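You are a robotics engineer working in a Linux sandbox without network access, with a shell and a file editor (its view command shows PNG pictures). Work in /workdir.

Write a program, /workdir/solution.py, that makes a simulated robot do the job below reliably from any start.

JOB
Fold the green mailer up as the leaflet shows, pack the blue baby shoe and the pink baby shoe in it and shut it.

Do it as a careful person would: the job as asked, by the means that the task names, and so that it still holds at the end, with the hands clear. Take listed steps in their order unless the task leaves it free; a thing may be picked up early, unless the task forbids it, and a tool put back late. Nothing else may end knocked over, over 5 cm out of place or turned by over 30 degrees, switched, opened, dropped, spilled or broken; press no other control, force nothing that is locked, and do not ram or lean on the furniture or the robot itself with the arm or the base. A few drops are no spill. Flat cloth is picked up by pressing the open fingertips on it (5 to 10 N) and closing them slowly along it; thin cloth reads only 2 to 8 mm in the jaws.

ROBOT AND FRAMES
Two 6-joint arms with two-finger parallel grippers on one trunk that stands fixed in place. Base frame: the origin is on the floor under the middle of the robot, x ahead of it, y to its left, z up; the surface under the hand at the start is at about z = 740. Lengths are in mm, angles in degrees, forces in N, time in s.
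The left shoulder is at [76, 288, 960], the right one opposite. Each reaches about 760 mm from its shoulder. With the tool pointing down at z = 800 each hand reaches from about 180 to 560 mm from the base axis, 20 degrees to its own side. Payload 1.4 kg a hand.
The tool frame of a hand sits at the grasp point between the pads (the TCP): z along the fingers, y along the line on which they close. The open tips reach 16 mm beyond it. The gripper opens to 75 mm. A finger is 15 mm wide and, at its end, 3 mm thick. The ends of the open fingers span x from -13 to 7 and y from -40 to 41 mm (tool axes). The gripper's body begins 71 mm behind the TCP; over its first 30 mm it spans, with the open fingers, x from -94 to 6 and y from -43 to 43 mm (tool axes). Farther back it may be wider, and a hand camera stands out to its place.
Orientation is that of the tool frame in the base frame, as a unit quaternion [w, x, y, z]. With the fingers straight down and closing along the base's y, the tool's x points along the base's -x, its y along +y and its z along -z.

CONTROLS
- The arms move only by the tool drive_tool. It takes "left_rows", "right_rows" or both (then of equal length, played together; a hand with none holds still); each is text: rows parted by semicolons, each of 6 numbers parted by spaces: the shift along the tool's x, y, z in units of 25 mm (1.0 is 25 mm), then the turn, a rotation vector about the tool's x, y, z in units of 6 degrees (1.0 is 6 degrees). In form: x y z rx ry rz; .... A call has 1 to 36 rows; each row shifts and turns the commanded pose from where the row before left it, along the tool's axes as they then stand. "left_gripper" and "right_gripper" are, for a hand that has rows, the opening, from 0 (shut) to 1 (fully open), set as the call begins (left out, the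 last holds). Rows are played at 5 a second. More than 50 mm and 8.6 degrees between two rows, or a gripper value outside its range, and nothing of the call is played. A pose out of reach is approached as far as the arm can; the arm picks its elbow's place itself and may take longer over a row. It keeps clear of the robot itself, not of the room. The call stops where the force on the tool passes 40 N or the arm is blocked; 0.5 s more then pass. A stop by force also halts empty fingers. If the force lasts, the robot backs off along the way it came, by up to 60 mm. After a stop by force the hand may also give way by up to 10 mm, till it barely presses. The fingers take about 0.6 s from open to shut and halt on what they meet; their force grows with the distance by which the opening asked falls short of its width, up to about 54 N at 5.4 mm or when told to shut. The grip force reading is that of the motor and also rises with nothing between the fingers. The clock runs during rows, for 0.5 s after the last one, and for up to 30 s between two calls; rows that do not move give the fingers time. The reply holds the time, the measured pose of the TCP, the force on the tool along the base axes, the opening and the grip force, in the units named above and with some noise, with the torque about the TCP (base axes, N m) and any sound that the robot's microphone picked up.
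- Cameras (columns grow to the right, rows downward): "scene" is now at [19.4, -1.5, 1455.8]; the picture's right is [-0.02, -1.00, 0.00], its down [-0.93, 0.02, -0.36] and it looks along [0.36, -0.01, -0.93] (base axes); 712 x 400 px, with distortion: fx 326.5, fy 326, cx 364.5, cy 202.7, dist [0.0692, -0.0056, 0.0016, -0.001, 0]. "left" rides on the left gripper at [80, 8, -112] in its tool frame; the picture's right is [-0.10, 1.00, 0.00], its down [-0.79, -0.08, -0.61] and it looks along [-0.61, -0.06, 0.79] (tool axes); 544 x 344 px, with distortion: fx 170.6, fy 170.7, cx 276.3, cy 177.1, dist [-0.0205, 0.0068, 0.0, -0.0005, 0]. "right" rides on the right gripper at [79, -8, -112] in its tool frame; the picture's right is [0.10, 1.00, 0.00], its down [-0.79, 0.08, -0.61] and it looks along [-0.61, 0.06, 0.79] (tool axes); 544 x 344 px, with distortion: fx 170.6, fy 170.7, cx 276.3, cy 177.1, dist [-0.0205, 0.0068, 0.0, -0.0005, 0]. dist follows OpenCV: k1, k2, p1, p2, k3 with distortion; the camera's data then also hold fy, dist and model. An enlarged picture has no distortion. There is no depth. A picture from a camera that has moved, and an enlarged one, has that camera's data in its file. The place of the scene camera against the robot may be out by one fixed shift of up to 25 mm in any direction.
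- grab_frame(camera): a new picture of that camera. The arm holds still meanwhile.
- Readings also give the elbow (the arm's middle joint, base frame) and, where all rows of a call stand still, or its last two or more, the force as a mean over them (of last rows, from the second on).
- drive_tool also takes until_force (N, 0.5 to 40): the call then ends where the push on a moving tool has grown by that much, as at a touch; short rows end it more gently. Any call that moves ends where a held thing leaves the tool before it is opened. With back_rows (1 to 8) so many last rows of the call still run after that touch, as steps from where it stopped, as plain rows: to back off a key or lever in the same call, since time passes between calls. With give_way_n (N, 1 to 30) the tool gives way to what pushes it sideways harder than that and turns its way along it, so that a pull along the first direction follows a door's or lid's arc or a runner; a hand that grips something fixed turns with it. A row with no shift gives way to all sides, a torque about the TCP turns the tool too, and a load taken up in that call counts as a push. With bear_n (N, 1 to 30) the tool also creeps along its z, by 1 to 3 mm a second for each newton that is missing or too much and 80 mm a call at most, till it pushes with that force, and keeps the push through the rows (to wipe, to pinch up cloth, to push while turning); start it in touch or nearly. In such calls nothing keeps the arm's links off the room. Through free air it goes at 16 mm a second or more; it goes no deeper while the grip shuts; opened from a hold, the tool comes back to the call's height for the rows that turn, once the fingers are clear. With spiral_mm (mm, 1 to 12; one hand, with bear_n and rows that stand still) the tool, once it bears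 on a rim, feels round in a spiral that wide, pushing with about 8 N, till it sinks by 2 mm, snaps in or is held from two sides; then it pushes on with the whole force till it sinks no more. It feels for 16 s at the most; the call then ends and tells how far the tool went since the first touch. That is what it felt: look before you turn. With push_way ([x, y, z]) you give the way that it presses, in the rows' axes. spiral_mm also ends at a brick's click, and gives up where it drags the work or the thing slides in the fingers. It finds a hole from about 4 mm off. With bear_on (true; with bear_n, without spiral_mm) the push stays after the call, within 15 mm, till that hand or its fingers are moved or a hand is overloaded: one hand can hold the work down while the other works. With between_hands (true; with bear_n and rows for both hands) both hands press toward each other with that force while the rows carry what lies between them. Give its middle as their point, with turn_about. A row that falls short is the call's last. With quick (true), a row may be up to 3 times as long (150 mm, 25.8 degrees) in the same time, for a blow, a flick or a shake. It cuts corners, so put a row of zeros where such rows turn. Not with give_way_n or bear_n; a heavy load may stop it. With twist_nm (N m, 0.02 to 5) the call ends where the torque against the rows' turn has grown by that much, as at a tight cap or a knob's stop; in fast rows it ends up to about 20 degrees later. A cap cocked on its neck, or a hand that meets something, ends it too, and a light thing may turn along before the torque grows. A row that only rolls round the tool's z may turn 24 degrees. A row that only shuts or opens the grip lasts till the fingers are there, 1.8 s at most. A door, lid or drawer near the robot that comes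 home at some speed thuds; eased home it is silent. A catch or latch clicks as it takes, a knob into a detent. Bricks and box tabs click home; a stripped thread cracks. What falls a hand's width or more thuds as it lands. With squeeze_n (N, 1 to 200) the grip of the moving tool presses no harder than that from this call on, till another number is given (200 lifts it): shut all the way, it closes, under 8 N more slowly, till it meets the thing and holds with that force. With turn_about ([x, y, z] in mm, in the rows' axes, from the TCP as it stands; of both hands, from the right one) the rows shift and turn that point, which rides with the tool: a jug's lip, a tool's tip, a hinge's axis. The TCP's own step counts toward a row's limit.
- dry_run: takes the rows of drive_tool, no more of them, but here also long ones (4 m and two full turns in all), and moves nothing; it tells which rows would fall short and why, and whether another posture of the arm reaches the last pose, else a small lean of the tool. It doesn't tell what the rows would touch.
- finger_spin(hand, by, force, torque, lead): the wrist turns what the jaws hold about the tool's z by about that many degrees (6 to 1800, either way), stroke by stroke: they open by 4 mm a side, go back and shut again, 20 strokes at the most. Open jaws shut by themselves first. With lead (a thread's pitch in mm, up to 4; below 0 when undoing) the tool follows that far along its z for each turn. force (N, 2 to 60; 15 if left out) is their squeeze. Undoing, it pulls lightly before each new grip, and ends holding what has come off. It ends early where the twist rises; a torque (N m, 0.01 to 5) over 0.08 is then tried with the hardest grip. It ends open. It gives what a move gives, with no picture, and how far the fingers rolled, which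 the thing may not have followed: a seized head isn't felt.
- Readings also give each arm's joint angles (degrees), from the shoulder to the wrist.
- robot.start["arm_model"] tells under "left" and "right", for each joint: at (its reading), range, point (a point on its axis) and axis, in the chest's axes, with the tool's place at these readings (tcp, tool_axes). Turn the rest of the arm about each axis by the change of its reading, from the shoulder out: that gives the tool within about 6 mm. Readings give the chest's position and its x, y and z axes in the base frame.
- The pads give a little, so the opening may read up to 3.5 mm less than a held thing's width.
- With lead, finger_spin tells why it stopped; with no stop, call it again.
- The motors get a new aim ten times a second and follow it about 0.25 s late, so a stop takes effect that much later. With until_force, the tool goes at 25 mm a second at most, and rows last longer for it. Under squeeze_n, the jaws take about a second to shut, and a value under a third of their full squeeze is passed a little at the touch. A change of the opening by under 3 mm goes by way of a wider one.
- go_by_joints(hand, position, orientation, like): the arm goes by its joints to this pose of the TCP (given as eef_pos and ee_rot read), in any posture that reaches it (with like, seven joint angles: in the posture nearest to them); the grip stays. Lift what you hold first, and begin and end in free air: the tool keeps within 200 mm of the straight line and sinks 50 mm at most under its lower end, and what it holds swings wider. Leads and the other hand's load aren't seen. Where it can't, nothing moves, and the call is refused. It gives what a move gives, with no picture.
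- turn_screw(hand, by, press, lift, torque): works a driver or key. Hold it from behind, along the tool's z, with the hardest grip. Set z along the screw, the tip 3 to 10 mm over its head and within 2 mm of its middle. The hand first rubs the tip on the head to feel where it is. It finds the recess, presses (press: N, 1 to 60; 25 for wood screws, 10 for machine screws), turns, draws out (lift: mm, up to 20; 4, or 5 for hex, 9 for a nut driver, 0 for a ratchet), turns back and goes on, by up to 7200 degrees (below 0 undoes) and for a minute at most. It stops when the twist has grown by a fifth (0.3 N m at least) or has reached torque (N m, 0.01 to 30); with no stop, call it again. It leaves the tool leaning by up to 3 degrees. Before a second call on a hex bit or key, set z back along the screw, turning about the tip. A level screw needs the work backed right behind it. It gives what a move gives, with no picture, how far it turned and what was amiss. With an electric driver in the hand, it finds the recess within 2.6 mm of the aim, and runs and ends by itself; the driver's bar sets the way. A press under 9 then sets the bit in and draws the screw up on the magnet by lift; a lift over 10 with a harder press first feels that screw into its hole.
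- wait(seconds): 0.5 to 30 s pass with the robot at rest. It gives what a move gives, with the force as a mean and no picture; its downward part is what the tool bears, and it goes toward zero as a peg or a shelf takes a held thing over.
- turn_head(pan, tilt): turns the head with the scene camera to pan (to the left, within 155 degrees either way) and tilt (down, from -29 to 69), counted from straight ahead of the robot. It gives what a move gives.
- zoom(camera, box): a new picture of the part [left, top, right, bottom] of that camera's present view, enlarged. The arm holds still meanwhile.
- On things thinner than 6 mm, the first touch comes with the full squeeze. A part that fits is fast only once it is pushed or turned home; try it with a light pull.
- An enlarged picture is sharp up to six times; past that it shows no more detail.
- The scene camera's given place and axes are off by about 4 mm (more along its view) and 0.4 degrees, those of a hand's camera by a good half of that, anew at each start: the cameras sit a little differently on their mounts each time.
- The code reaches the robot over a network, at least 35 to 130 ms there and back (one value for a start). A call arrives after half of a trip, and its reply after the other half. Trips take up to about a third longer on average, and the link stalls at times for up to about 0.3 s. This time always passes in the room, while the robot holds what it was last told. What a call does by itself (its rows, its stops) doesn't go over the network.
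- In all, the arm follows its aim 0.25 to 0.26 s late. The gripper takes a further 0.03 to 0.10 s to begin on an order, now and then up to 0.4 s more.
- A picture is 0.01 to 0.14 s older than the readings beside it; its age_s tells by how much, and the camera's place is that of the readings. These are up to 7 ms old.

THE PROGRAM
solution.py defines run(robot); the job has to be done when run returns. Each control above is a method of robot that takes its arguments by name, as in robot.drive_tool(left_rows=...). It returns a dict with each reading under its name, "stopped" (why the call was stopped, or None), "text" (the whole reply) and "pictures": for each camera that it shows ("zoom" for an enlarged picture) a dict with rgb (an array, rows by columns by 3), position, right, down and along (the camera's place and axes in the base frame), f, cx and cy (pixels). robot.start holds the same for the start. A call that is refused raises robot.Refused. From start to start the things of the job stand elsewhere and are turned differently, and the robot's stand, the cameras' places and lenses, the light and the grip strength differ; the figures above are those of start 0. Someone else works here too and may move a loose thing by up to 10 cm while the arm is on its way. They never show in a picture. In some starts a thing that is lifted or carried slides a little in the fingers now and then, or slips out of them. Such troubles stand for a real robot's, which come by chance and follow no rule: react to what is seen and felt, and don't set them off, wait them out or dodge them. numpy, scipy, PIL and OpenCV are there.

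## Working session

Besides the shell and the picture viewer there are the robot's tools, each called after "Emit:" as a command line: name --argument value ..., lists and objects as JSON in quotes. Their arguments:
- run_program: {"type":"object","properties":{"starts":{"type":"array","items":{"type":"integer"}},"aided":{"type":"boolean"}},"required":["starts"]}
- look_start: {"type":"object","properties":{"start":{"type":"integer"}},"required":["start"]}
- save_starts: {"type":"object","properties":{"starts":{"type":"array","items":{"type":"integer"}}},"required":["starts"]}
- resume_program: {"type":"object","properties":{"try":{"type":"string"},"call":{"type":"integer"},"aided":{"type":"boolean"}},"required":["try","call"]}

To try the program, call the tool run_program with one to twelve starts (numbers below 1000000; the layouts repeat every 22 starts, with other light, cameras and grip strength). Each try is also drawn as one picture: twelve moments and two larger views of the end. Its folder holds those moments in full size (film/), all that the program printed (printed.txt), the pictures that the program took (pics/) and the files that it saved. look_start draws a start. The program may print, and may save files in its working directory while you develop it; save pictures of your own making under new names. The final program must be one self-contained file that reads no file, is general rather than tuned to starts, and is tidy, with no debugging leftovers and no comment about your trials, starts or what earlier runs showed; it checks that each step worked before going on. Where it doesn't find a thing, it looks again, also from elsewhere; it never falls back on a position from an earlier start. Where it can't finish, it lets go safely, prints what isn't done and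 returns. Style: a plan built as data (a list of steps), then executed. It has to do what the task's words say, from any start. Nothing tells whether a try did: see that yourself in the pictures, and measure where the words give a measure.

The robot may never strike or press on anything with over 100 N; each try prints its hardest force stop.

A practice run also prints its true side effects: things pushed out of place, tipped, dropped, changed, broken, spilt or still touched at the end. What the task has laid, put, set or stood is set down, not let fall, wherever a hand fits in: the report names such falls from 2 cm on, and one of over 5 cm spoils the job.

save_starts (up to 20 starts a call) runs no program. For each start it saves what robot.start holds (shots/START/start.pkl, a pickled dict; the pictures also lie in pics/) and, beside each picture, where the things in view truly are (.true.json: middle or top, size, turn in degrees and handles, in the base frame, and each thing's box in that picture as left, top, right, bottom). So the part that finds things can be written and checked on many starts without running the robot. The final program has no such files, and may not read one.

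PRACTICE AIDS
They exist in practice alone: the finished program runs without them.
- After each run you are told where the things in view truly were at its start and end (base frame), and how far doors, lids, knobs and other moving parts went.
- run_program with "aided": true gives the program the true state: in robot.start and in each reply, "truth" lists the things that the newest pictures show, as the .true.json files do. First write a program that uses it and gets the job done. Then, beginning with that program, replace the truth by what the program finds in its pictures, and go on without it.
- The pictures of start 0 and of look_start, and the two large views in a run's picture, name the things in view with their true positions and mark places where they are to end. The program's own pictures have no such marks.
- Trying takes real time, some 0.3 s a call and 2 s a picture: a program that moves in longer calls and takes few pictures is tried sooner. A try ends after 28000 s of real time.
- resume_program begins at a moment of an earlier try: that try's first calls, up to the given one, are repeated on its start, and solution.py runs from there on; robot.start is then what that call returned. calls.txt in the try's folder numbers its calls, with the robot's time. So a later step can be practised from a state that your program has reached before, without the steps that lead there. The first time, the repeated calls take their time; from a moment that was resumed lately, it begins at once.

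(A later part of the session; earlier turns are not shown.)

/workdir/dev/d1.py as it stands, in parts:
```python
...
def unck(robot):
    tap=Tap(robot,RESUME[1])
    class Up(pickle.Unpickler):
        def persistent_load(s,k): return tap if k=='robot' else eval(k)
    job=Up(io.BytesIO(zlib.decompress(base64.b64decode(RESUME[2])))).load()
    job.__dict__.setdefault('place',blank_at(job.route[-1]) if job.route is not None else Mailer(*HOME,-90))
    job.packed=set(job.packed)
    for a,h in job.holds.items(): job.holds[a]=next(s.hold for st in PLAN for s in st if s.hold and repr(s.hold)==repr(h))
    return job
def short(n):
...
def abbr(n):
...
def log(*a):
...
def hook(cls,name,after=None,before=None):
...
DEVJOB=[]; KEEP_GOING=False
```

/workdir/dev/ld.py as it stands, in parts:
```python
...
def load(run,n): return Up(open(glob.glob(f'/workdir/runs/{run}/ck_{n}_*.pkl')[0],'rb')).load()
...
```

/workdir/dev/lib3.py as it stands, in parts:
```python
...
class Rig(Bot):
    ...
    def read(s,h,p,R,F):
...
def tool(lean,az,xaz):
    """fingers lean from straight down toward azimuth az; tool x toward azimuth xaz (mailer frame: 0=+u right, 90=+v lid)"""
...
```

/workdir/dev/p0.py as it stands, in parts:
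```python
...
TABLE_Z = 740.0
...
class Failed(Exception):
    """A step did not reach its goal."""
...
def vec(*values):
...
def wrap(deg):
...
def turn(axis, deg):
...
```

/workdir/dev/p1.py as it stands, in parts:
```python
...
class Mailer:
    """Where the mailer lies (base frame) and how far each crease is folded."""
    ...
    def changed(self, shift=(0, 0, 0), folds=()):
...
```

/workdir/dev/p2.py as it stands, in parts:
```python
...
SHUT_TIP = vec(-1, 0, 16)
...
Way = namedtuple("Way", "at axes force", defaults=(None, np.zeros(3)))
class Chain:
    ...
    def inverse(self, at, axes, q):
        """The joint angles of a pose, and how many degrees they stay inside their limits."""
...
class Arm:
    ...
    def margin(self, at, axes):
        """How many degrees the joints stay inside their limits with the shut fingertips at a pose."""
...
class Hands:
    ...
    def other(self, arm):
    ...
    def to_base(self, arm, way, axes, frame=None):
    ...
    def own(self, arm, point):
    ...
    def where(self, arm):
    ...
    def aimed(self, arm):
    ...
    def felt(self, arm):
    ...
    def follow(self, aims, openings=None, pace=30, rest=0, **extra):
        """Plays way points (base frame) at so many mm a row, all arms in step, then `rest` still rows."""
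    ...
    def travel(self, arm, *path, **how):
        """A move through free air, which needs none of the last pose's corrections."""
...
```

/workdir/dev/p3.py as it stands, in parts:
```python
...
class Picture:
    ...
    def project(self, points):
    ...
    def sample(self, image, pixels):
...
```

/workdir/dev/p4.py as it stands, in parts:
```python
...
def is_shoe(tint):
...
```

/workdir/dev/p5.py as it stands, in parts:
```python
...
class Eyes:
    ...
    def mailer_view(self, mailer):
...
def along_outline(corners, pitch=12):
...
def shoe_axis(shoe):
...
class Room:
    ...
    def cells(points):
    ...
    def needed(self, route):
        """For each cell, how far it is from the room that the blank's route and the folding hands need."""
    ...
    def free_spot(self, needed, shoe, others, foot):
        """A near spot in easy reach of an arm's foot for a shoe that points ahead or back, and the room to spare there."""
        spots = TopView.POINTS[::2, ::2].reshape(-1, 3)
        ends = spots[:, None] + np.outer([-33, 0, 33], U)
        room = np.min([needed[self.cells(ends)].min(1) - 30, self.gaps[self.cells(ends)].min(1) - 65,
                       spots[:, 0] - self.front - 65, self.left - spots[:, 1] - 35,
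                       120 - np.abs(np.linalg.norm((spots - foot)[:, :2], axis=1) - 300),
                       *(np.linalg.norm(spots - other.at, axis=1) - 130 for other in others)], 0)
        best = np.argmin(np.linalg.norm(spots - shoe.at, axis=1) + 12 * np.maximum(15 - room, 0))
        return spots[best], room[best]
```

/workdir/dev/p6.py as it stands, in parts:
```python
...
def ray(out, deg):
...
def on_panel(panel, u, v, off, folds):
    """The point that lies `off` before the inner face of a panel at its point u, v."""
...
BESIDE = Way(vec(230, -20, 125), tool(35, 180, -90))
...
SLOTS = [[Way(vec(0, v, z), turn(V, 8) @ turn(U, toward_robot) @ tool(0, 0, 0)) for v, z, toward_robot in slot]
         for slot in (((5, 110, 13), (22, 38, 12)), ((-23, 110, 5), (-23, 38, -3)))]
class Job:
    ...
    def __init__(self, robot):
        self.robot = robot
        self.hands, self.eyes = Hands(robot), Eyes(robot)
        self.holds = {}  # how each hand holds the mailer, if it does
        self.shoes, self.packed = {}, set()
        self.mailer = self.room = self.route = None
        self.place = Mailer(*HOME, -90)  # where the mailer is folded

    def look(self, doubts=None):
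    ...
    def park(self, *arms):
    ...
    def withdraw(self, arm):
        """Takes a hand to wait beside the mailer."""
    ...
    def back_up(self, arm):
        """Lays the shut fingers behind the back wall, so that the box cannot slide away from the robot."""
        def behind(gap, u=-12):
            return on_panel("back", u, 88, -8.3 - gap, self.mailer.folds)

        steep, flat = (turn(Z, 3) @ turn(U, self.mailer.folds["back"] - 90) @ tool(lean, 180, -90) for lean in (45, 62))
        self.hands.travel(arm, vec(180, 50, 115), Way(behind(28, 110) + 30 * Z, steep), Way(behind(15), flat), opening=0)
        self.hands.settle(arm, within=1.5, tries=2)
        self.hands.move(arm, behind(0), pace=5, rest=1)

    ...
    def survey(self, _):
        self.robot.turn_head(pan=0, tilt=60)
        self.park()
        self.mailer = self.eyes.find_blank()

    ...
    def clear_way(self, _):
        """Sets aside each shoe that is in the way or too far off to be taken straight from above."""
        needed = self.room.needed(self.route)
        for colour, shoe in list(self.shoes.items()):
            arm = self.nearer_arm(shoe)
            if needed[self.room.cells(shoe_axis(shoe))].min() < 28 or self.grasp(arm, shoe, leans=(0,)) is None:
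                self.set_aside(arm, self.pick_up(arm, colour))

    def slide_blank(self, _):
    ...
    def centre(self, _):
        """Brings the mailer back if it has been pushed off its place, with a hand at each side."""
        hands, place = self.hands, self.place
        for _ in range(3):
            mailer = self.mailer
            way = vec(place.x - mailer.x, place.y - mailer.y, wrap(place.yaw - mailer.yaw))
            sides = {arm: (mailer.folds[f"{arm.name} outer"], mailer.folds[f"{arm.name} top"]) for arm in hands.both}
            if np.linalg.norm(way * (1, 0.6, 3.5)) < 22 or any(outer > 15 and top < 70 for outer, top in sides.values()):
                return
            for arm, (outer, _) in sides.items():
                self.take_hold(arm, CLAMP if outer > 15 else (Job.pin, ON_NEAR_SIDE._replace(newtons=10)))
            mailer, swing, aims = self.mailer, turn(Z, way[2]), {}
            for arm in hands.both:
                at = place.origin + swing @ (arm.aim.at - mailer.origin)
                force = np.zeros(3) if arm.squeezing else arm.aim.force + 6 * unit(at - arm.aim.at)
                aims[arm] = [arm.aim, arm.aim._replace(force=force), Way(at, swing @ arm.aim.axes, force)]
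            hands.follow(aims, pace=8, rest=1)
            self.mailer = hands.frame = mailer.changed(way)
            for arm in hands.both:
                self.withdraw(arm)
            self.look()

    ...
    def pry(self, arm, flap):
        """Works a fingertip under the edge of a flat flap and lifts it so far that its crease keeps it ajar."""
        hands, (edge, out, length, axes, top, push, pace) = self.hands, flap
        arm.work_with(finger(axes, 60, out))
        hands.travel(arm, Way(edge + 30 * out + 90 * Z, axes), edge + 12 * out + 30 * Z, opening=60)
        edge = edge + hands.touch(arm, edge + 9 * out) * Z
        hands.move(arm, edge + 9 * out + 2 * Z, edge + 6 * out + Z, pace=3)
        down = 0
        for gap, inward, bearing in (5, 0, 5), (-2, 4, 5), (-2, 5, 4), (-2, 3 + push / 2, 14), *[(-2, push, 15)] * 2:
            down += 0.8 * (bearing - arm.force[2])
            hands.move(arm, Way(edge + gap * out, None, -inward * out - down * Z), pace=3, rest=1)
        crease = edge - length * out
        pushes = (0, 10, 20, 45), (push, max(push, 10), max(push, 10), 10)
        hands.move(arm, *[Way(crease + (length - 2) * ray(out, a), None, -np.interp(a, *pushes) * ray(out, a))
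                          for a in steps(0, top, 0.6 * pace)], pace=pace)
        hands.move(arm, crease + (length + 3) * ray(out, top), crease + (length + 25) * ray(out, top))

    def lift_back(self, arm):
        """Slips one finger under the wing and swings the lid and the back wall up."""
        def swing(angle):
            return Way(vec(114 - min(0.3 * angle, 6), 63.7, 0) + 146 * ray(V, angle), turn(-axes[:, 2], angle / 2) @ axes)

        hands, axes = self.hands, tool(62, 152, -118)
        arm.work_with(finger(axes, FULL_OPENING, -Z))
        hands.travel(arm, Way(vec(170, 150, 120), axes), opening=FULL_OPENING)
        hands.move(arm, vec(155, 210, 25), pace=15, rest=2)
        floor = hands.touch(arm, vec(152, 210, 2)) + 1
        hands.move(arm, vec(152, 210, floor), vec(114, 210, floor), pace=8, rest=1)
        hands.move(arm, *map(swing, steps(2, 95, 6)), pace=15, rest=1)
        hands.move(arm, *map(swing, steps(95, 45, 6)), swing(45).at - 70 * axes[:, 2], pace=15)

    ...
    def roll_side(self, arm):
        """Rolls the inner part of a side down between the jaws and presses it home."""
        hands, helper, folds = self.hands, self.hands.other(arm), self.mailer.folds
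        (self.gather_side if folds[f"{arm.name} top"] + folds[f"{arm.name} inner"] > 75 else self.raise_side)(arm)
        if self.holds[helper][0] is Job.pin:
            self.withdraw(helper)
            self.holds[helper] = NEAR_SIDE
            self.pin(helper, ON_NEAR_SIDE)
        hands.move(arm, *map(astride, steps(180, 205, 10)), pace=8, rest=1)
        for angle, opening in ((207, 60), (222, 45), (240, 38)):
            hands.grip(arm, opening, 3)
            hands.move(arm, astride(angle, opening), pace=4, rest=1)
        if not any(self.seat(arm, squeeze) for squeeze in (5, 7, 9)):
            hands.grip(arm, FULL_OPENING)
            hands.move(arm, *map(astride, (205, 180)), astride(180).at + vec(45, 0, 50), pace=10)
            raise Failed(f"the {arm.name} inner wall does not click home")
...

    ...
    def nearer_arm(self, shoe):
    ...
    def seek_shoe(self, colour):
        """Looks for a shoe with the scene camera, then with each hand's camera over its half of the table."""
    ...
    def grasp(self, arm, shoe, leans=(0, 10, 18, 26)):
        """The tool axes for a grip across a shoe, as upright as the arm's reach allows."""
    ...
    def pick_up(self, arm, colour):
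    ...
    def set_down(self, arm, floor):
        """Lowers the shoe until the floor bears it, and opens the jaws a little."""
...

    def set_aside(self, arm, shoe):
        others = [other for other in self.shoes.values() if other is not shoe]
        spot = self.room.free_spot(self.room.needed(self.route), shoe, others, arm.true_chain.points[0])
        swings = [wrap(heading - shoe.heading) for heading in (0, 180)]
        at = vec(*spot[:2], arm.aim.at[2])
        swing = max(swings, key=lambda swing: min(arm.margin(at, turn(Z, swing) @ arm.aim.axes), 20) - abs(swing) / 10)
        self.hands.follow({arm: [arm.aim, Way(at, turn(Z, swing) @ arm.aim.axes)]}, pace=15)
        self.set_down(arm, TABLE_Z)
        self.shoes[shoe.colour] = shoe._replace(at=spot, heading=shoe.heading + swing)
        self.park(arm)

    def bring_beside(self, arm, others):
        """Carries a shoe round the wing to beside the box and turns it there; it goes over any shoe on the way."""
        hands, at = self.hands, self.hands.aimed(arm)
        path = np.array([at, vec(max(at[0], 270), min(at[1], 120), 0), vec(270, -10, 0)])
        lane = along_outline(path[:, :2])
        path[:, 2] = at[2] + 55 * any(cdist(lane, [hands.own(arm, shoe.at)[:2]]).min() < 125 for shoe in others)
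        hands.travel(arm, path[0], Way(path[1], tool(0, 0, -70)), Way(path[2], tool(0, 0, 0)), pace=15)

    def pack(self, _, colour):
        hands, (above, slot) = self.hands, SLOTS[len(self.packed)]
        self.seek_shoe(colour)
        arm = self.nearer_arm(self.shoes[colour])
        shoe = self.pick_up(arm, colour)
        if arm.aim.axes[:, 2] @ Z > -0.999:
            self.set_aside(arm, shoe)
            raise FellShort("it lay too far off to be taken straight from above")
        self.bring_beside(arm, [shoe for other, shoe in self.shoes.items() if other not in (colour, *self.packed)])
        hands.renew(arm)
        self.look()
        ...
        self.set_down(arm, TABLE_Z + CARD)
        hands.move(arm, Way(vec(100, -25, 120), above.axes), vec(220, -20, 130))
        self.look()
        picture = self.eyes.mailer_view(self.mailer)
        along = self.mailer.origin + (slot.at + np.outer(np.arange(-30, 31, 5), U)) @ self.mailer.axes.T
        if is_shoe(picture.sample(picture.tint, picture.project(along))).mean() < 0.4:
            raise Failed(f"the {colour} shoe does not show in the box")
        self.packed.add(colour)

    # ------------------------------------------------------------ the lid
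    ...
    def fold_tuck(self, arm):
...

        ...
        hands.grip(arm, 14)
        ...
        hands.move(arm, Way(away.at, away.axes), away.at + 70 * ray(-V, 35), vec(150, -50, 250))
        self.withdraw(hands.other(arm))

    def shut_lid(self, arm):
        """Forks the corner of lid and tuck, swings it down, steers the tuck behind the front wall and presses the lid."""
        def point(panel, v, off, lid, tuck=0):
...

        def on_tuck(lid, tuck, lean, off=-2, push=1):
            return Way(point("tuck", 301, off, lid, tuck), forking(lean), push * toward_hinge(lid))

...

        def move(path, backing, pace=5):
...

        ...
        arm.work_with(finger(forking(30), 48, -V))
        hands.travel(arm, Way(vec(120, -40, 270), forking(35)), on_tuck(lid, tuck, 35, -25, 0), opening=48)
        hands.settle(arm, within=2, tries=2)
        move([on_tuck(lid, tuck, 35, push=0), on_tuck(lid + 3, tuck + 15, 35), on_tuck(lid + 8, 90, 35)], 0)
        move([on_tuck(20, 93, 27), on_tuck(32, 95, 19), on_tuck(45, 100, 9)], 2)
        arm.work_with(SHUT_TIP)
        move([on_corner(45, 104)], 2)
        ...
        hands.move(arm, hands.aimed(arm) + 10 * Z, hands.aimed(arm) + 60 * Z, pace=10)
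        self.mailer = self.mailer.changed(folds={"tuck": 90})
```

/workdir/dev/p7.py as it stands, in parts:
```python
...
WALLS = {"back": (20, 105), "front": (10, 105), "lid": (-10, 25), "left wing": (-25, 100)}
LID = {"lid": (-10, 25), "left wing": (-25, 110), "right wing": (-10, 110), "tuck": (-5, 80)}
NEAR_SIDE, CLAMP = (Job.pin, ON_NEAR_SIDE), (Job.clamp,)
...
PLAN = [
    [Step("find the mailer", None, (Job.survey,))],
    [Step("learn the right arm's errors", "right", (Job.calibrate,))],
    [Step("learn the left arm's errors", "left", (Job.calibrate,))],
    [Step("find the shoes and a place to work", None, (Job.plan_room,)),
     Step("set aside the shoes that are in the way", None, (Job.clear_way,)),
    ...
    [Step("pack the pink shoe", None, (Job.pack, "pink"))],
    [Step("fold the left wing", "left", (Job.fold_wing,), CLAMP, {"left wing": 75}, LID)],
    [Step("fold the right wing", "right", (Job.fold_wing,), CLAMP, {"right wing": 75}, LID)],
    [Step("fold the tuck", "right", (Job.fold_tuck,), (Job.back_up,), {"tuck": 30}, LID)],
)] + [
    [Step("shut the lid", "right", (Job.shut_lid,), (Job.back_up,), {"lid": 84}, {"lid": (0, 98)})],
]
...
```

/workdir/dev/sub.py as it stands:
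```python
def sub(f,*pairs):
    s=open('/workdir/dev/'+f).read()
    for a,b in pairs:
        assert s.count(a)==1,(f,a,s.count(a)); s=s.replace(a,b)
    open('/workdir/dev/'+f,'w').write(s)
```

```bash
cd /workdir/dev; python3 - <<'E'
from sub import sub
sub('p5.py',
('''                       spots[:, 0] - self.front - 65, self.left - spots[:, 1] - 35,''','''                       4 * (spots[:, 0] - self.front - 60), 4 * (self.left - spots[:, 1] - 35),'''))
sub('p6.py',
('''        for colour, shoe in list(self.shoes.items()):
            arm = self.nearer_arm(shoe)
            if needed[self.room.cells(shoe_axis(shoe))].min() < 28 or self.grasp(arm, shoe, leans=(0,)) is None:
                self.set_aside(arm, self.pick_up(arm, colour))
''','''        for shoe in sorted(self.shoes.values(), key=lambda shoe: shoe.at[1]):
            arm = self.nearer_arm(shoe)
            if needed[self.room.cells(shoe_axis(shoe))].min() > 20 and self.grasp(arm, shoe, leans=(0,)) is not None:
                continue
            if self.parking(arm, shoe)[1] < min(self.parking(self.hands.other(arm), shoe)[1], 5) - 12:
                between_arms = vec(max(310, self.room.front + 60), 0, TABLE_Z)
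                self.carry(arm, self.pick_up(arm, shoe.colour), between_arms)
                arm = self.hands.other(arm)
            shoe = self.pick_up(arm, shoe.colour)
            self.carry(arm, shoe, self.parking(arm, shoe)[0])
'''),
('''    def set_aside(self, arm, shoe):
        others = [other for other in self.shoes.values() if other is not shoe]
        spot = self.room.free_spot(self.room.needed(self.route), shoe, others, arm.true_chain.points[0])
        swings = [wrap(heading - shoe.heading) for heading in (0, 180)]
        at = vec(*spot[:2], arm.aim.at[2])
        swing = max(swings, key=lambda swing: min(arm.margin(at, turn(Z, swing) @ arm.aim.axes), 20) - abs(swing) / 10)
        self.hands.follow({arm: [arm.aim, Way(at, turn(Z, swing) @ arm.aim.axes)]}, pace=15)
        self.set_down(arm, TABLE_Z)
''','''    def loose_besides(self, shoe):
        return [other for colour, other in self.shoes.items() if colour not in (shoe.colour, *self.packed)]

    def parking(self, arm, shoe):
        return self.room.free_spot(self.room.needed(self.route), shoe, self.loose_besides(shoe), arm.true_chain.points[0])

    def headroom(self, shoe, path):
        """How far a carried shoe has to rise to pass over any other that lies near its path (base frame)."""
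        lane = along_outline(np.array(path)[:, :2])
        return 55 * Z * any(cdist(lane, [other.at[:2]]).min() < 125 for other in self.loose_besides(shoe))

    def carry(self, arm, shoe, spot):
        """Carries a shoe to a spot on the table and sets it down there, pointing ahead or back."""
        start, axes, _ = arm.aim
        at, rise = vec(*spot[:2], start[2]), self.headroom(shoe, [start, spot])
        swing = max((wrap(heading - shoe.heading) for heading in (0, 180)),
                    key=lambda swing: min(arm.margin(at, turn(Z, swing) @ axes), 20) - abs(swing) / 10)
        self.hands.follow({arm: [arm.aim, Way(start + rise, axes), Way(at + rise, turn(Z, swing) @ axes)]}, pace=15)
        self.set_down(arm, TABLE_Z)
'''),
('''    def bring_beside(self, arm, others):
        """Carries a shoe round the wing to beside the box and turns it there; it goes over any shoe on the way."""
        hands, at = self.hands, self.hands.aimed(arm)
        path = np.array([at, vec(max(at[0], 270), min(at[1], 120), 0), vec(270, -10, 0)])
        lane = along_outline(path[:, :2])
        path[:, 2] = at[2] + 55 * any(cdist(lane, [hands.own(arm, shoe.at)[:2]]).min() < 125 for shoe in others)
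''','''    def bring_beside(self, arm, shoe):
        """Carries a shoe round the wing to beside the box and turns it there."""
        hands, at = self.hands, self.hands.aimed(arm)
        path = np.array([at, vec(max(at[0], 270), min(at[1], 120), at[2]), vec(270, -10, at[2])])
        path += self.headroom(shoe, [hands.to_base(arm, point, None).at for point in path])
'''),
('''    def pack(self, _, colour):
        hands, (above, slot) = self.hands, SLOTS[len(self.packed)]
        self.seek_shoe(colour)
        arm = self.nearer_arm(self.shoes[colour])
''','''    def filling(self):
        """The share of the box's inside in which the scene camera sees shoes."""
        picture = self.eyes.mailer_view(self.mailer)
        inside = self.mailer.origin + np.mgrid[-70:71:5, -50:56:5, 38:39].reshape(3, -1).T @ self.mailer.axes.T
        return is_shoe(picture.sample(picture.tint, picture.project(inside))).mean()

    def pack(self, _, colour):
        hands, (above, slot) = self.hands, SLOTS[len(self.packed)]
        self.park()
        if self.filling() < self.filled + 0.08:
            self.seek_shoe(colour)
            self.put_in(self.nearer_arm(self.shoes[colour]), colour)
        filling = self.filling()
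        if filling < self.filled + 0.08:
            raise Failed(f"the {colour} shoe does not show in the box")
        self.packed.add(colour)
        self.filled = filling

    def put_in(self, arm, colour):
        hands, (above, slot) = self.hands, SLOTS[len(self.packed)]
'''.replace('''        hands, (above, slot) = self.hands, SLOTS[len(self.packed)]
        self.park()''','''        self.park()''')),
('''            self.set_aside(arm, shoe)
            raise FellShort''','''            self.carry(arm, shoe, self.parking(arm, shoe)[0])
            raise FellShort'''),
('''        self.bring_beside(arm, [shoe for other, shoe in self.shoes.items() if other not in (colour, *self.packed)])''','''        self.bring_beside(arm, shoe)'''),
('''        hands.move(arm, Way(vec(100, -25, 120), above.axes), vec(220, -20, 130))
        self.look()
        picture = self.eyes.mailer_view(self.mailer)
        along = self.mailer.origin + (slot.at + np.outer(np.arange(-30, 31, 5), U)) @ self.mailer.axes.T
        if is_shoe(picture.sample(picture.tint, picture.project(along))).mean() < 0.4:
            raise Failed(f"the {colour} shoe does not show in the box")
        self.packed.add(colour)
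''','''        hands.move(arm, Way(vec(100, -25, 120), above.axes), vec(220, -20, 130))
        self.look()
'''),
('''        self.shoes, self.packed = {}, set()
''','''        self.shoes, self.packed, self.filled = {}, set(), 0
'''),
('''        hands.move(arm, crease + (length + 3) * ray(out, top), crease + (length + 25) * ray(out, top))''',
'''        clear = crease + (length + 25) * ray(out, top)
        hands.move(arm, crease + (length + 3) * ray(out, top), clear, clear + vec(50, 0, 25))'''),
('''vec(152, 210, 2)) + 1''','''vec(152, 210, 2)) + 2'''))
E
grep -n "back_up\|cannot reach" /workdir/runs/088_start11/log.txt | cut -c1-260
cat > t30.py <<'E'
exec(open('ld.py').read())
j=load('088_start11',19); h=j.hands; arm=h.left
print(j.mailer.x,j.mailer.y,j.mailer.yaw,j.mailer.folds['back'])
for x,y,yaw in ((385,90,-90),(385,10,-90),(398,10,-90),(415,15,-93),(425,15,-96),(425,0,-84)):
  h.frame=Mailer(x,y,yaw); out=[]
  for back in (84,92):
    folds={'back':back}
    def behind(gap,u=-12): return on_panel("back", u, 88, -8.3 - gap, folds)
    def ax(lean,z=3): return turn(Z,z)@turn(U,back-90)@tool(lean,180,-90)
    for w in (Way(vec(180,50,115),BESIDE.axes),Way(behind(28,110)+30*Z,ax(45)),Way(behind(28,110)+30*Z,ax(45,-8)),Way(behind(22,50)+15*Z,ax(53)),Way(behind(15),ax(62)),Way(behind(15),ax(62,0))):
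        b=h.to_base(arm,w,None); q,m=arm.true_chain.inverse(b.at-b.axes@SHUT_TIP,b.axes,arm.chain.zero)
        out.append('%d(J%d)'%(m,1+np.minimum(q-arm.chain.limits[:,0],arm.chain.limits[:,1]-q).argmin()))
  print(x,y,yaw,*out)
print(arm.chain.limits.T,q)
E
python3 t30.py; cat col.py | head -60
```

```text
55:  FAILED fold the tuck :: the left hand cannot reach [522. 121. 792.] ['take_hold:1092', 'back_up:1139', 'travel:479', 'move:388', 'g:1775', 'move_together:396', 'follow:411'] [594 1256s] 415,15,-93 d(6,3,0)
59:  FAILED fold the tuck :: the left hand cannot reach [521. 122. 792.] ['take_hold:1092', 'back_up:1139', 'travel:479', 'move:388', 'g:1775', 'move_together:396', 'follow:411'] [606 1275s] 413,17,-93 d(6,4,0)
63:  FAILED shut the lid :: the left hand cannot reach [521. 122. 792.] ['take_hold:1092', 'back_up:1139', 'travel:479', 'move:388', 'g:1775', 'move_together:396', 'follow:411'] [618 1294s] 413,17,-93 d(6,4,0)
67:  FAILED shut the lid :: the left hand cannot reach [521. 122. 792.] ['take_hold:1092', 'back_up:1139', 'travel:479', 'move:388', 'g:1775', 'move_together:396', 'follow:411'] [630 1312s] 413,17,-93 d(6,4,0)
415.2403317944115 15.38559890915463 -92.53744014722228 84.3906958958405
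385 90 -90 20(J4) 13(J4) 33(J4) 26(J4) 24(J5) 24(J5) 20(J4) 28(J4) 41(J5) 33(J5) 25(J5) 25(J5)
385 10 -90 30(J4) 26(J4) 41(J5) 33(J5) 26(J5) 27(J5) 30(J4) 40(J4) 43(J5) 34(J5) 28(J5) 29(J5)
398 10 -90 28(J4) 21(J4) 41(J5) 33(J5) 26(J5) 27(J5) 28(J4) 37(J4) 43(J5) 34(J5) 28(J5) 29(J5)
415 15 -93 20(J4) -99(J4) 30(J4) 18(J4) 25(J5) 26(J5) 20(J4) 24(J4) 42(J5) 34(J5) 26(J5) 27(J5)
425 15 -96 12(J4) -99(J4) 16(J4) -99(J3) -99(J3) 25(J5) 12(J4) 5(J4) 36(J4) 24(J4) 26(J5) 26(J5)
425 0 -84 34(J4) 29(J4) 42(J5) 34(J5) 28(J5) 29(J5) 34(J4) 42(J5) 45(J5) 36(J5) 30(J5) 32(J5)
[[-148.  -88.    2.  -88.    2. -118.]
 [ 173.  118.  175.   88.  178.  118.]] [16.1 64.4 78.9  1.8 34.6 41.4]
exec(open('/workdir/dev/fake.py').read().split("if __name__")[0])
A=vec
def rot(a,d): return turn(a,d)
exec(open('/workdir/dev/geo.py').read())
G=np.mgrid[-240:240:2.0,-140:330:2.0,0:1].reshape(3,-1).T; PI=panel_at(G); G=G[PI>=0]+CARD/2*Z; PI=PI[PI>=0]
NAMES=list(PANELS)
def gaps(way,folds,opening=0,tip=SHUT_TIP,lim=8):
    m=Mailer(0,0,0,folds); P=m.place(PI,G)-TABLE_Z*Z
    L=(P-(way.at-way.axes@tip))@way.axes; out={}
    for n,pts in hand_parts(opening,'right').items():
        H=ConvexHull(pts).equations; d=(L@H[:,:3].T+H[:,3]).max(1)-1.3
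        n=n[0]+n[-1] if n[0]=='f' else n
        for k in np.unique(PI[d<lim]):
            i=np.where(PI==k)[0]; j=i[d[i].argmin()]; key=(NAMES[k])
            if key not in out or d[j]<out[key][0]: out[key]=(d[j],n,P[j])
    return '; '.join('%s:%s %.0f z%.0f'%(k,v[1],v[0],v[2][2]) for k,v in out.items())
def margins(way):
    r=[]
    for x,y in ((377,85),(402,10),(385,-10)):
        h=Hands(R); h.frame=Mailer(x,y,-90)
        for a in h.both:
            w=h.to_base(a,way,None); r.append(round(a.margin(w.at,w.axes)))
    return r
```

```bash
cd /workdir/dev; sed -i 's/for w in (Way(vec(180,50,115),BESIDE.axes).*/for w in (Way(vec(180,50,115),BESIDE.axes),Way(behind(28,110)+30*Z,ax(56,0)),Way(behind(28,110)+30*Z,ax(52,-4)),Way(behind(22,50)+15*Z,ax(58,0)),Way(behind(15),ax(62)),Way(behind(12),ax(62,1))):/' t30.py; python3 t30.py; cat geo.py | head -30; cat /workdir/runs/088_start10/lid.txt | cut -c1-150 | tail -40
```

```text
415.2403317944115 15.38559890915463 -92.53744014722228 84.3906958958405
385 90 -90 20(J4) 15(J4) 25(J4) 28(J5) 24(J5) 24(J5) 20(J4) 28(J4) 34(J5) 28(J5) 25(J5) 25(J5)
385 10 -90 30(J4) 30(J5) 34(J5) 29(J5) 26(J5) 27(J5) 30(J4) 30(J5) 35(J5) 30(J5) 28(J5) 29(J5)
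398 10 -90 28(J4) 30(J5) 34(J5) 29(J5) 26(J5) 27(J5) 28(J4) 30(J5) 35(J5) 30(J5) 28(J5) 29(J5)
415 15 -93 20(J4) 11(J4) 24(J4) 28(J5) 25(J5) 25(J5) 20(J4) 30(J5) 35(J5) 29(J5) 26(J5) 27(J5)
425 15 -96 12(J4) -99(J4) -99(J4) -99(J3) -99(J3) 25(J5) 12(J4) 14(J4) 29(J4) 29(J5) 26(J5) 26(J5)
425 0 -84 34(J4) 30(J5) 35(J5) 30(J5) 28(J5) 29(J5) 34(J4) 31(J5) 37(J5) 32(J5) 30(J5) 32(J5)
[[-148.  -88.    2.  -88.    2. -118.]
 [ 173.  118.  175.   88.  178.  118.]] [16.2 64.5 78.5  3.2 34.  40.1]
from scipy.spatial import ConvexHull
def boxp(x0,x1,y0,y1,z0,z1): return np.array([[x,y,z] for x in (x0,x1) for y in (y0,y1) for z in (z0,z1)],float)
def cyl(c,r,z0,z1,n=10): return np.array([[c[0]+r*np.cos(a),c[1]+r*np.sin(a),z] for a in np.arange(n)*2*np.pi/n for z in (z0,z1)])
def hand_parts(w,h):
    P={}
    for s,n in ((1,'f+'),(-1,'f-')):
        prof=[(16,-7,5,2.5),(-8,-28,6,8),(-56,-70,6,27),(-68,-78,6,27)]
        for k,(a,b) in enumerate(zip(prof,prof[1:])):
            P[n+str(k)]=np.array([[x,s*(w/2+y),z] for z,x0,x1,t in (a,b) for x in (x0,x1) for y in (0,t)],float)
    P['body']=boxp(-94,6,-max(43,w/2+27),max(43,w/2+27),-80,-68)
    P['body2']=boxp(-88,0,-43,43,-101,-80)
    P['motor']=cyl((-44,0),30,-185,-101)
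    y=8 if h=='left' else -8
    Rc=rot([0,1,0],-37.7)
    P['cam']=boxp(-14,14,-14,14,-26,2)@Rc.T+A(80,y,-112)
    P['stalk']=np.r_[boxp(-16,-15,-4,4,-137,-127),boxp(80,81,y-4,y+4,-127,-117)]
    return P
def edges(pts):
    H=ConvexHull(pts,qhull_options='QJ'); E=set()
    for i,(s,nb) in enumerate(zip(H.simplices,H.neighbors)):
        for k in range(3):
            if H.equations[i,:3]@H.equations[nb[k],:3]<0.999: E.add(tuple(sorted(np.delete(s,k))))
    return E
557 fold_tuck {'bac': 86, 'Lwin': 82, 'lid': -1, 'tuc': 0} [405.0, 15.0] -91.0
561 fold_tuck {'bac': 86, 'Rwin': 90, 'lid': -1, 'tuc': 0} [405.0, 15.0] -91.0
563 fold_tuck {'bac': 86, 'Rwin': 90, 'lid': 5, 'tuc': 2} [405.0, 15.0] -91.0
566 fold_tuck {'bac': 86, 'Lwin': 82, 'Rwin': 90, 'lid': 5, 'tuc': 76} [408.0, 14.0] -89.0
571 fold_tuck {'bac': 86, 'Lwin': 82, 'Rwin': 90, 'lid': 1} [408.0, 14.0] -89.0
583 fold_tuck {'bac': 86, 'Lwin': 82, 'lid': 1, 'tuc': 45} [407.0, 14.0] -89.0
587 fold_tuck {'bac': 86, 'Rwin': 90, 'lid': 1, 'tuc': 45} [407.0, 14.0] -89.0
589 fold_tuck {'bac': 86, 'Rwin': 89, 'lid': 3, 'tuc': 60} [407.0, 14.0] -89.0
592 fold_tuck {'bac': 86, 'Lwin': 82, 'Rwin': 89, 'lid': 6, 'tuc': 85} [406.0, 15.0] -90.0
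597 fold_tuck {'bac': 86, 'Lwin': 82, 'lid': 2} [406.0, 15.0] -90.0
609 shut_lid {'bac': 86, 'lid': 0, 'tuc': 50} [407.0, 15.0] -90.0
612 shut_lid {'bac': 86, 'Lwin': 82, 'Rwin': 89, 'lid': 7, 'tuc': 84} [407.0, 15.0] -90.0
614 shut_lid {'bac': 86, 'Lwin': 82, 'Rwin': 89, 'lid': -4, 'tuc': 97} [406.0, 15.0] -90.0
616 shut_lid {'bac': 86, 'Lwin': 82, 'Rwin': 89, 'lid': -4, 'tuc': 100} [405.0, 16.0] -90.0
619 shut_lid {'bac': 86, 'Lwin': 82, 'Rwin': 89, 'lid': -1, 'tuc': 65} [405.0, 16.0] -90.0
621 shut_lid {'bac': 86, 'Rwin': 89, 'lid': -1} [405.0, 16.0] -90.0
623 shut_lid {'bac': 86, 'Rwin': 89, 'lid': -1} [405.0, 16.0] -90.0
626 shut_lid {'bac': 86, 'lid': -1} [403.0, 16.0] -90.0
628 shut_lid {'bac': 86, 'lid': -1} [403.0, 16.0] -90.0
630 shut_lid {'bac': 86, 'lid': -1} [403.0, 16.0] -90.0
633 shut_lid {'bac': 86, 'lid': -1} [403.0, 16.0] -90.0
635 shut_lid {'bac': 86, 'Lwin': 82, 'Rwin': 89, 'lid': -1, 'tuc': 55} [403.0, 16.0] -90.0
640 shut_lid {'bac': 86, 'Lwin': 82, 'lid': 0, 'tuc': 51} [407.0, 11.0] -87.0
643 shut_lid {'bac': 86, 'Lwin': 82, 'Rwin': 72, 'lid': 1, 'tuc': 54} [407.0, 11.0] -87.0
645 shut_lid {'bac': 86, 'Lwin': 82, 'Rwin': 72, 'lid': -3, 'tuc': 86} [407.0, 11.0] -87.0
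647 shut_lid {'bac': 86, 'Lwin': 82, 'Rwin': 72, 'lid': -3, 'tuc': 66} [407.0, 11.0] -87.0
650 shut_lid {'bac': 86, 'Lwin': 82, 'Rwin': 72, 'lid': -1, 'tuc': 66} [407.0, 11.0] -87.0
652 shut_lid {'bac': 86, 'Lwin': 82, 'Rwin': 72, 'lid': -1} [407.0, 11.0] -87.0
654 shut_lid {'bac': 86, 'Rwin': 72, 'lid': -1} [407.0, 11.0] -87.0
657 shut_lid {'bac': 86, 'lid': -1} [407.0, 11.0] -87.0
659 shut_lid {'bac': 86, 'lid': -1} [407.0, 11.0] -87.0
661 shut_lid {'bac': 86, 'lid': -1} [407.0, 11.0] -87.0
664 shut_lid {'bac': 86, 'lid': -1} [407.0, 11.0] -87.0
666 shut_lid {'bac': 86, 'Lwin': 82, 'Rwin': 72, 'lid': -1, 'tuc': 57} [407.0, 11.0] -87.0
```

```bash
cd /workdir/dev; sed -n 1,62p p1.py; sed -n 70,95p p3.py
```

```text
# ---------------------------------------------------------------- the mailer
# Mailer frame: origin under the middle of the base, u to the right, v toward the lid, z up.

CARD = 2.6
Panel = namedtuple("Panel", "parent hinge out outline")


def both_halves(half):
    return half + [(-u, v) for u, v in half[::-1]]


def cut_blank():
    """The panels of the flat blank: each one's parent, a point of its crease, the way out from it and its outline."""
    ear = [(84.2, 67), (139.5, 67), (143.5, 71), (143.5, 118.3), (119, 132), (84.2, 134.3)]
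    wing = [(77, 138), (86, 139.5), (97, 144.5), (108, 152), (119, 163), (130, 177), (139.5, 191.5), (139.5, 230),
            (77, 253)]
    panels = {
        "base": (None, (0, 0), V, both_halves([(87.6, -63.7), (87.6, 63.7)])),
        "front": ("base", (0, -63.7), -V, both_halves([(5, -126), (11, -136), (84.2, -136), (84.2, -63.7)])),
        "back": ("base", (0, 63.7), V, both_halves([(84.2, 63.7), (84.2, 136)])),
        "lid": ("back", (0, 136), V, both_halves([(77, 136), (77, 259)])),
        "tuck": ("lid", (0, 259), V, both_halves([(71.7, 259), (71.7, 303), (70, 311), (66, 318), (59, 323), (50, 325)])),
    }
    for name, side in (("right", 1), ("left", -1)):
        for part, parent, outline in (
                ("front ear", "front", [(u, -v) for u, v in ear[::-1]]),
                ("back ear", "back", ear),
                ("wing", "lid", wing),
                ("outer", "base", [(87.6, -65), (160.6, -65), (160.6, 65), (87.6, 65)]),
                ("top", name + " outer", [(160.6, -61), (166.6, -61), (166.6, 61), (160.6, 61)]),
                ("inner", name + " top", [(166.6, -61), (236.8, -57.5), (236.8, 57.5), (166.6, 61)])):
            panels[f"{name} {part}"] = (parent, (side * outline[0][0], 0), side * U,
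                                        [(side * u, v) for u, v in outline[::side]])
    return {name: Panel(parent, vec(*hinge, CARD / 2), out, np.array([(u, v, CARD / 2) for u, v in outline]))
            for name, (parent, hinge, out, outline) in panels.items()}


PANELS = cut_blank()


def draw_blank():
    """A map of the flat blank, two cells to the mm, that holds the index of the panel in each cell."""
    cells = np.full((1400, 1400), -1, np.int16)
    for index, panel in enumerate(PANELS.values()):
        cv2.fillPoly(cells, [np.round(panel.outline[:, 1::-1] * 2 + 700).astype(np.int32)], index)
    return cells


BLANK = draw_blank()


def panel_at(points):
    cell = np.clip(points[..., :2] * 2 + 700.5, 0, 1399).astype(int)
    return BLANK[cell[..., 0], cell[..., 1]]


Rim = namedtuple("Rim", "panel at along out crease")


def trace_rims(pitch=5):
    """Points on the outlines of all panels, the ways along and out there, and the crease that runs there, if any."""
        rows = np.arange(len(pixels))
        slope = green[rows[:, None], first[:, None] + np.arange(13)]
        level = (slope[:, 0] + slope[:, -1]) / 2
        last = np.clip((slope < level[:, None]).argmax(1), 1, 12)
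        high, low = slope[rows, last - 1], slope[rows, last]
        offset = offsets[first] + 0.5 * (last - 1 + np.clip((high - level) / np.maximum(high - low, 1e-6), 0, 1))
        found = Edges(rim.panel, rim.at, pixels + normal * offset[:, None], normal / scale[:, None])
        return select(found, edge[rows, first])

    def misses(self, mailer, edges):
        """How many mm the mailer's rims lie off the edges that were found for them."""
        return ((self.project(mailer.place(edges.panel, edges.at)) - edges.pixels) * edges.normals).sum(1)

    def agreement(self, mailer):
        """How much edge and card the mailer explains in the picture, less what it wrongly expects."""
        pixels, normal, scale = self.across(mailer, mailer.edges(self.eye))
        probes = pixels[:, None] + normal[:, None] * vec(-2.2, -1.2, 0, 1.2, 2.2)[:, None]
        tint, light = self.sample(self.tint, probes), self.sample(self.logs, probes)[..., 1]
        change = np.hypot(1.5 * (tint[:, :3, 0] - tint[:, 2:, 0]), light[:, :3] - light[:, 2:]) * [0.8, 1, 0.9]
        gain = np.tanh(change.max(1) / 0.3) * is_card(tint).any(1) - 0.35 * (is_card(tint) | is_table(tint)).all(1)
        crowd = np.maximum(1 - cdist(pixels, pixels) / (5 * np.median(scale)), 0).sum(1)
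        within = self.project(mailer.place(RIMS.panel, RIMS.at - 6 * RIMS.out))
        return ((gain * self.shows(pixels) / crowd).sum() - 0.7 * is_table(self.sample(self.tint, within)).sum()
                + self.card_covered(mailer, carried_by("back")) / np.median(scale) ** 2 / 200)

    def card_covered(self, mailer, names):
```

```bash
cd /workdir/dev; python3 - <<'E'
from sub import sub
sub('p6.py',
('''        steep, flat = (turn(Z, 3) @ turn(U, self.mailer.folds["back"] - 90) @ tool(lean, 180, -90) for lean in (45, 62))
        self.hands.travel(arm, vec(180, 50, 115), Way(behind(28, 110) + 30 * Z, steep), Way(behind(15), flat), opening=0)''',
'''        steep, flat = (turn(Z, skew) @ turn(U, self.mailer.folds["back"] - 90) @ tool(lean, 180, -90)
                       for skew, lean in ((-4, 52), (2, 62)))
        self.hands.travel(arm, vec(180, 50, 115), Way(behind(26, 110) + 30 * Z, steep), Way(behind(13), flat), opening=0)'''),
('''way * (1, 0.6, 3.5)) < 22''','''way * (1.5, 0.6, 3.5)) < 22'''),
('''        self.withdraw(hands.other(arm))

    def shut_lid''','''        self.withdraw(hands.other(arm))
        self.mailer = self.mailer.changed(folds={"tuck": 46})

    def shut_lid'''),
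('''        def on_tuck(lid, tuck, lean, off=-2, push=1):
            return''','''        def on_tuck(lid, tuck, off=-2, push=1):
            lean = np.interp(lid, (8, 45), (35, 9))
            return'''),
('''on_tuck(lid, tuck, 35, -25, 0), opening=48)''','''on_tuck(lid, tuck, -25, 0), opening=48)'''),
('''        move([on_tuck(lid, tuck, 35, push=0), on_tuck(lid + 3, tuck + 15, 35), on_tuck(lid + 8, 90, 35)], 0)
        move([on_tuck(20, 93, 27), on_tuck(32, 95, 19), on_tuck(45, 100, 9)], 2)
''','''        squared = min(lid + 8, 40)
        move([on_tuck(lid, tuck, push=0), on_tuck(min(lid + 3, 50), tuck + 15), on_tuck(squared, 90)], 0)
        move([on_tuck(lid, np.interp(lid, (8, 32, 45), (90, 95, 100))) for lid in np.linspace(squared, 45, 4)[1:]], 2)
'''),
('''        self.mailer = self.mailer.changed(folds={"tuck": 90})''','''        self.withdraw(helper)
        self.mailer = self.mailer.changed(folds={"lid": 180 - folds["back"], "tuck": 90, "left wing": 90, "right wing": 90})'''))
sub('p7.py',
('''LID = {"lid": (-10, 25), "left wing": (-25, 110), "right wing": (-10, 110), "tuck": (-5, 80)}''',
'''OPEN_LID = {"lid": (-10, 12), "left wing": (-25, 110), "right wing": (-10, 110), "tuck": (-5, 80)}
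ANY_LID = {"lid": (-6, 98), "tuck": (30, 100), "left wing": (50, 110), "right wing": (50, 110)}'''),
('''{"left wing": 75}, LID)''','''{"left wing": 82}, OPEN_LID)'''),
('''{"right wing": 75}, LID)''','''{"right wing": 82}, OPEN_LID)'''),
('''{"tuck": 30}, LID)''','''{"tuck": 30}, OPEN_LID)'''),
('''{"lid": 84}, {"lid": (0, 98)})''','''{"lid": 88}, ANY_LID)'''))
E
cat > x.py <<'E'
ATTEMPTS=3; KEEP_GOING=True
def _after_move(r,h,*a,**k):
    fn=[f.name for f in traceback.extract_stack()]
    for n in ('shut_lid',):
        if n in fn and 'withdraw' not in fn:
            j=DEVJOB[0]; j.eyes.mailer_view(j.mailer); T=j.robot.truth; a=h.right
            with open('lid.txt','a') as f: print(j.robot.n,*['%s=%d'%(abbr(short(k)),round(v['now'])) for k,v in T.items() if 'now' in v and k in j.robot.fresh and any(w in k for w in('lid','tuck','back wall'))],T['green mailer']['centre'][:2],T['green mailer']['yaw'],'e',h.where(a)-h.aimed(a),'F',h.felt(a),file=f)
hook(Hands,'move_together',_after_move)
hook(Job,'filling',lambda r,j: log('  filling %.2f'%r))
_run_stage=run_stage
def run_stage(job,stage):
    global ATTEMPTS
    ATTEMPTS=2 if [s is stage for s in PLAN].index(True)>=17 else 5
    return _run_stage(job,stage)
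E
sed -i "s/    job.packed=set(job.packed)/    job.packed=set(job.packed); job.__dict__.setdefault('filled',0)/" d1.py
cat fake.py | head -70; ./build.py None
```

```text
# offline kinematic stand-in for the robot: runs the fold steps, records IK margins and hand poses
import pickle,sys,time
for f in ('p0','p1','p2','p3','p4','p5','p6','p7'): exec(open(f'/workdir/dev/{f}.py').read())
np.set_printoptions(precision=1, suppress=True, linewidth=200)
S=pickle.load(open('/workdir/shots/12/start.pkl','rb'))
AFTER={'right inner':15,'left inner':15,'left wing':15,'front':30}
class FakeHands(Hands):
    def drive(s,rows,extra):
        for a in s.both:
            if a.name+'_gripper' in extra: a.opening=max(extra[a.name+'_gripper']*75,40 if extra.get('squeeze_n')==20 else 9 if extra.get('squeeze_n')==5 else 0)
        for a in rows:
            a.angles=a.told_angles; a.reading=a.told; a.force=-a.aim.force+(5*Z if s.aimed(a)[2]<4 and not a.aim.force.any() else 0)
        if extra.get('pace')==4 or True: s.heard+='click'
    def wait(s,t): pass
    def renew(s,a): pass
LOG=[]; cur=[None]
def row_to(self,way):
    q,m=self.true_chain.inverse(way.at-way.axes@self.tip,way.axes,self.told_angles)
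    if m>-90: self.told_angles=q
    self.told=self.chain.forward(self.told_angles)[:2]
    j=np.argmin(np.minimum(q-self.chain.limits[:,0],self.chain.limits[:,1]-q))
    LOG.append((cur[0],self.name,m,j,way.at-way.axes@self.tip,way.axes,self.opening,dict(cur[1].mailer.folds))); return np.zeros(6)
Arm.row_to=row_to
class R: start=S
def play(x,y,yaw=-90):
    LOG.clear(); job=Job(R); job.hands=FakeHands(R); job.mailer=job.hands.frame=Mailer(x,y,yaw); job.place=Mailer(x,y,-90); cur[:]=['park',job]; job.park()
    job.look=lambda d=None: setattr(job.hands,'frame',job.mailer)
    for stage in PLAN[4:]:
        for step in stage:
            if not step.hold: continue
            cur[0]=step.name; arm=getattr(job.hands,step.hand)
            job.withdraw(arm); job.take_hold(job.hands.other(arm),step.hold); step.work[0](job,arm,*step.work[1:]); job.withdraw(arm)
            new={k:{10:15,9:15,20:30,25:35,70:87,80:88,84:88,78:90,75:91,30:50}[v] for k,v in step.least.items()}
            job.mailer=job.mailer.changed(folds=new)
    return job
def worst():
    W={}
    for n,a,m,j,at,*_ in LOG:
        if m<W.get(n,(999,))[0]: W[n]=(round(m),a[0],j+1,at)
    return W
if __name__=='__main__':
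    t=time.time(); play(402,10); print(len(LOG),time.time()-t)
    for k,v in worst().items(): print('%-55s'%k,*v)
```

```bash
cd /workdir/dev; sed -i 's/75:91,30:50}/82:91,30:50,88:92}/' fake.py; python3 fake.py | tail -22
```

```text
2448 1.9650161266326904
park                                                    6 l 4 [ 312.5  119.3 1001.6]
lift the edge of the right inner flap                   16 l 4 [269. 440. 966.]
lift the edge of the left inner flap                    31 l 4 [381.  249.2 878.1]
lift the edge of the left wing flap                     31 l 4 [381.  249.2 878.1]
lift the edge of the front flap                         31 l 4 [375.2 231.3 878.5]
lift the back wall                                      29 r 4 [471.5 -58.  864.2]
fold the back wall up                                   21 l 5 [483.9 117.7 890.7]
fold the front wall up                                  28 l 4 [383.9 191.  908.1]
stand the back wall upright                             21 l 5 [396.  223.6 896. ]
stand the front wall upright                            28 l 4 [392.7 195.4 911.4]
fold the left back ear in                               31 l 4 [381.  249.2 878.1]
fold the left front ear in                              31 l 4 [352.9 271.9 864.2]
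fold the right back ear in                              33 r 5 [ 434.6 -208.8  834.2]
fold the right front ear in                             33 r 5 [ 302.7 -149.2  768.8]
fold the right wall over the ears until it clicks       31 r 3 [ 413.4 -224.3  763.3]
lay the left wing back                                  31 l 4 [381.  249.2 878.1]
fold the left wall over the ears until it clicks        31 l 3 [413.4 247.1 756.9]
fold the left wing                                      26 l 5 [495.5 187.8 871.6]
fold the right wing                                     27 r 5 [ 495.5 -167.8  871.6]
fold the tuck                                           14 r 4 [446.  -11.7 937.7]
shut the lid                                            25 r 4 [359.9   3.3 893. ]
```

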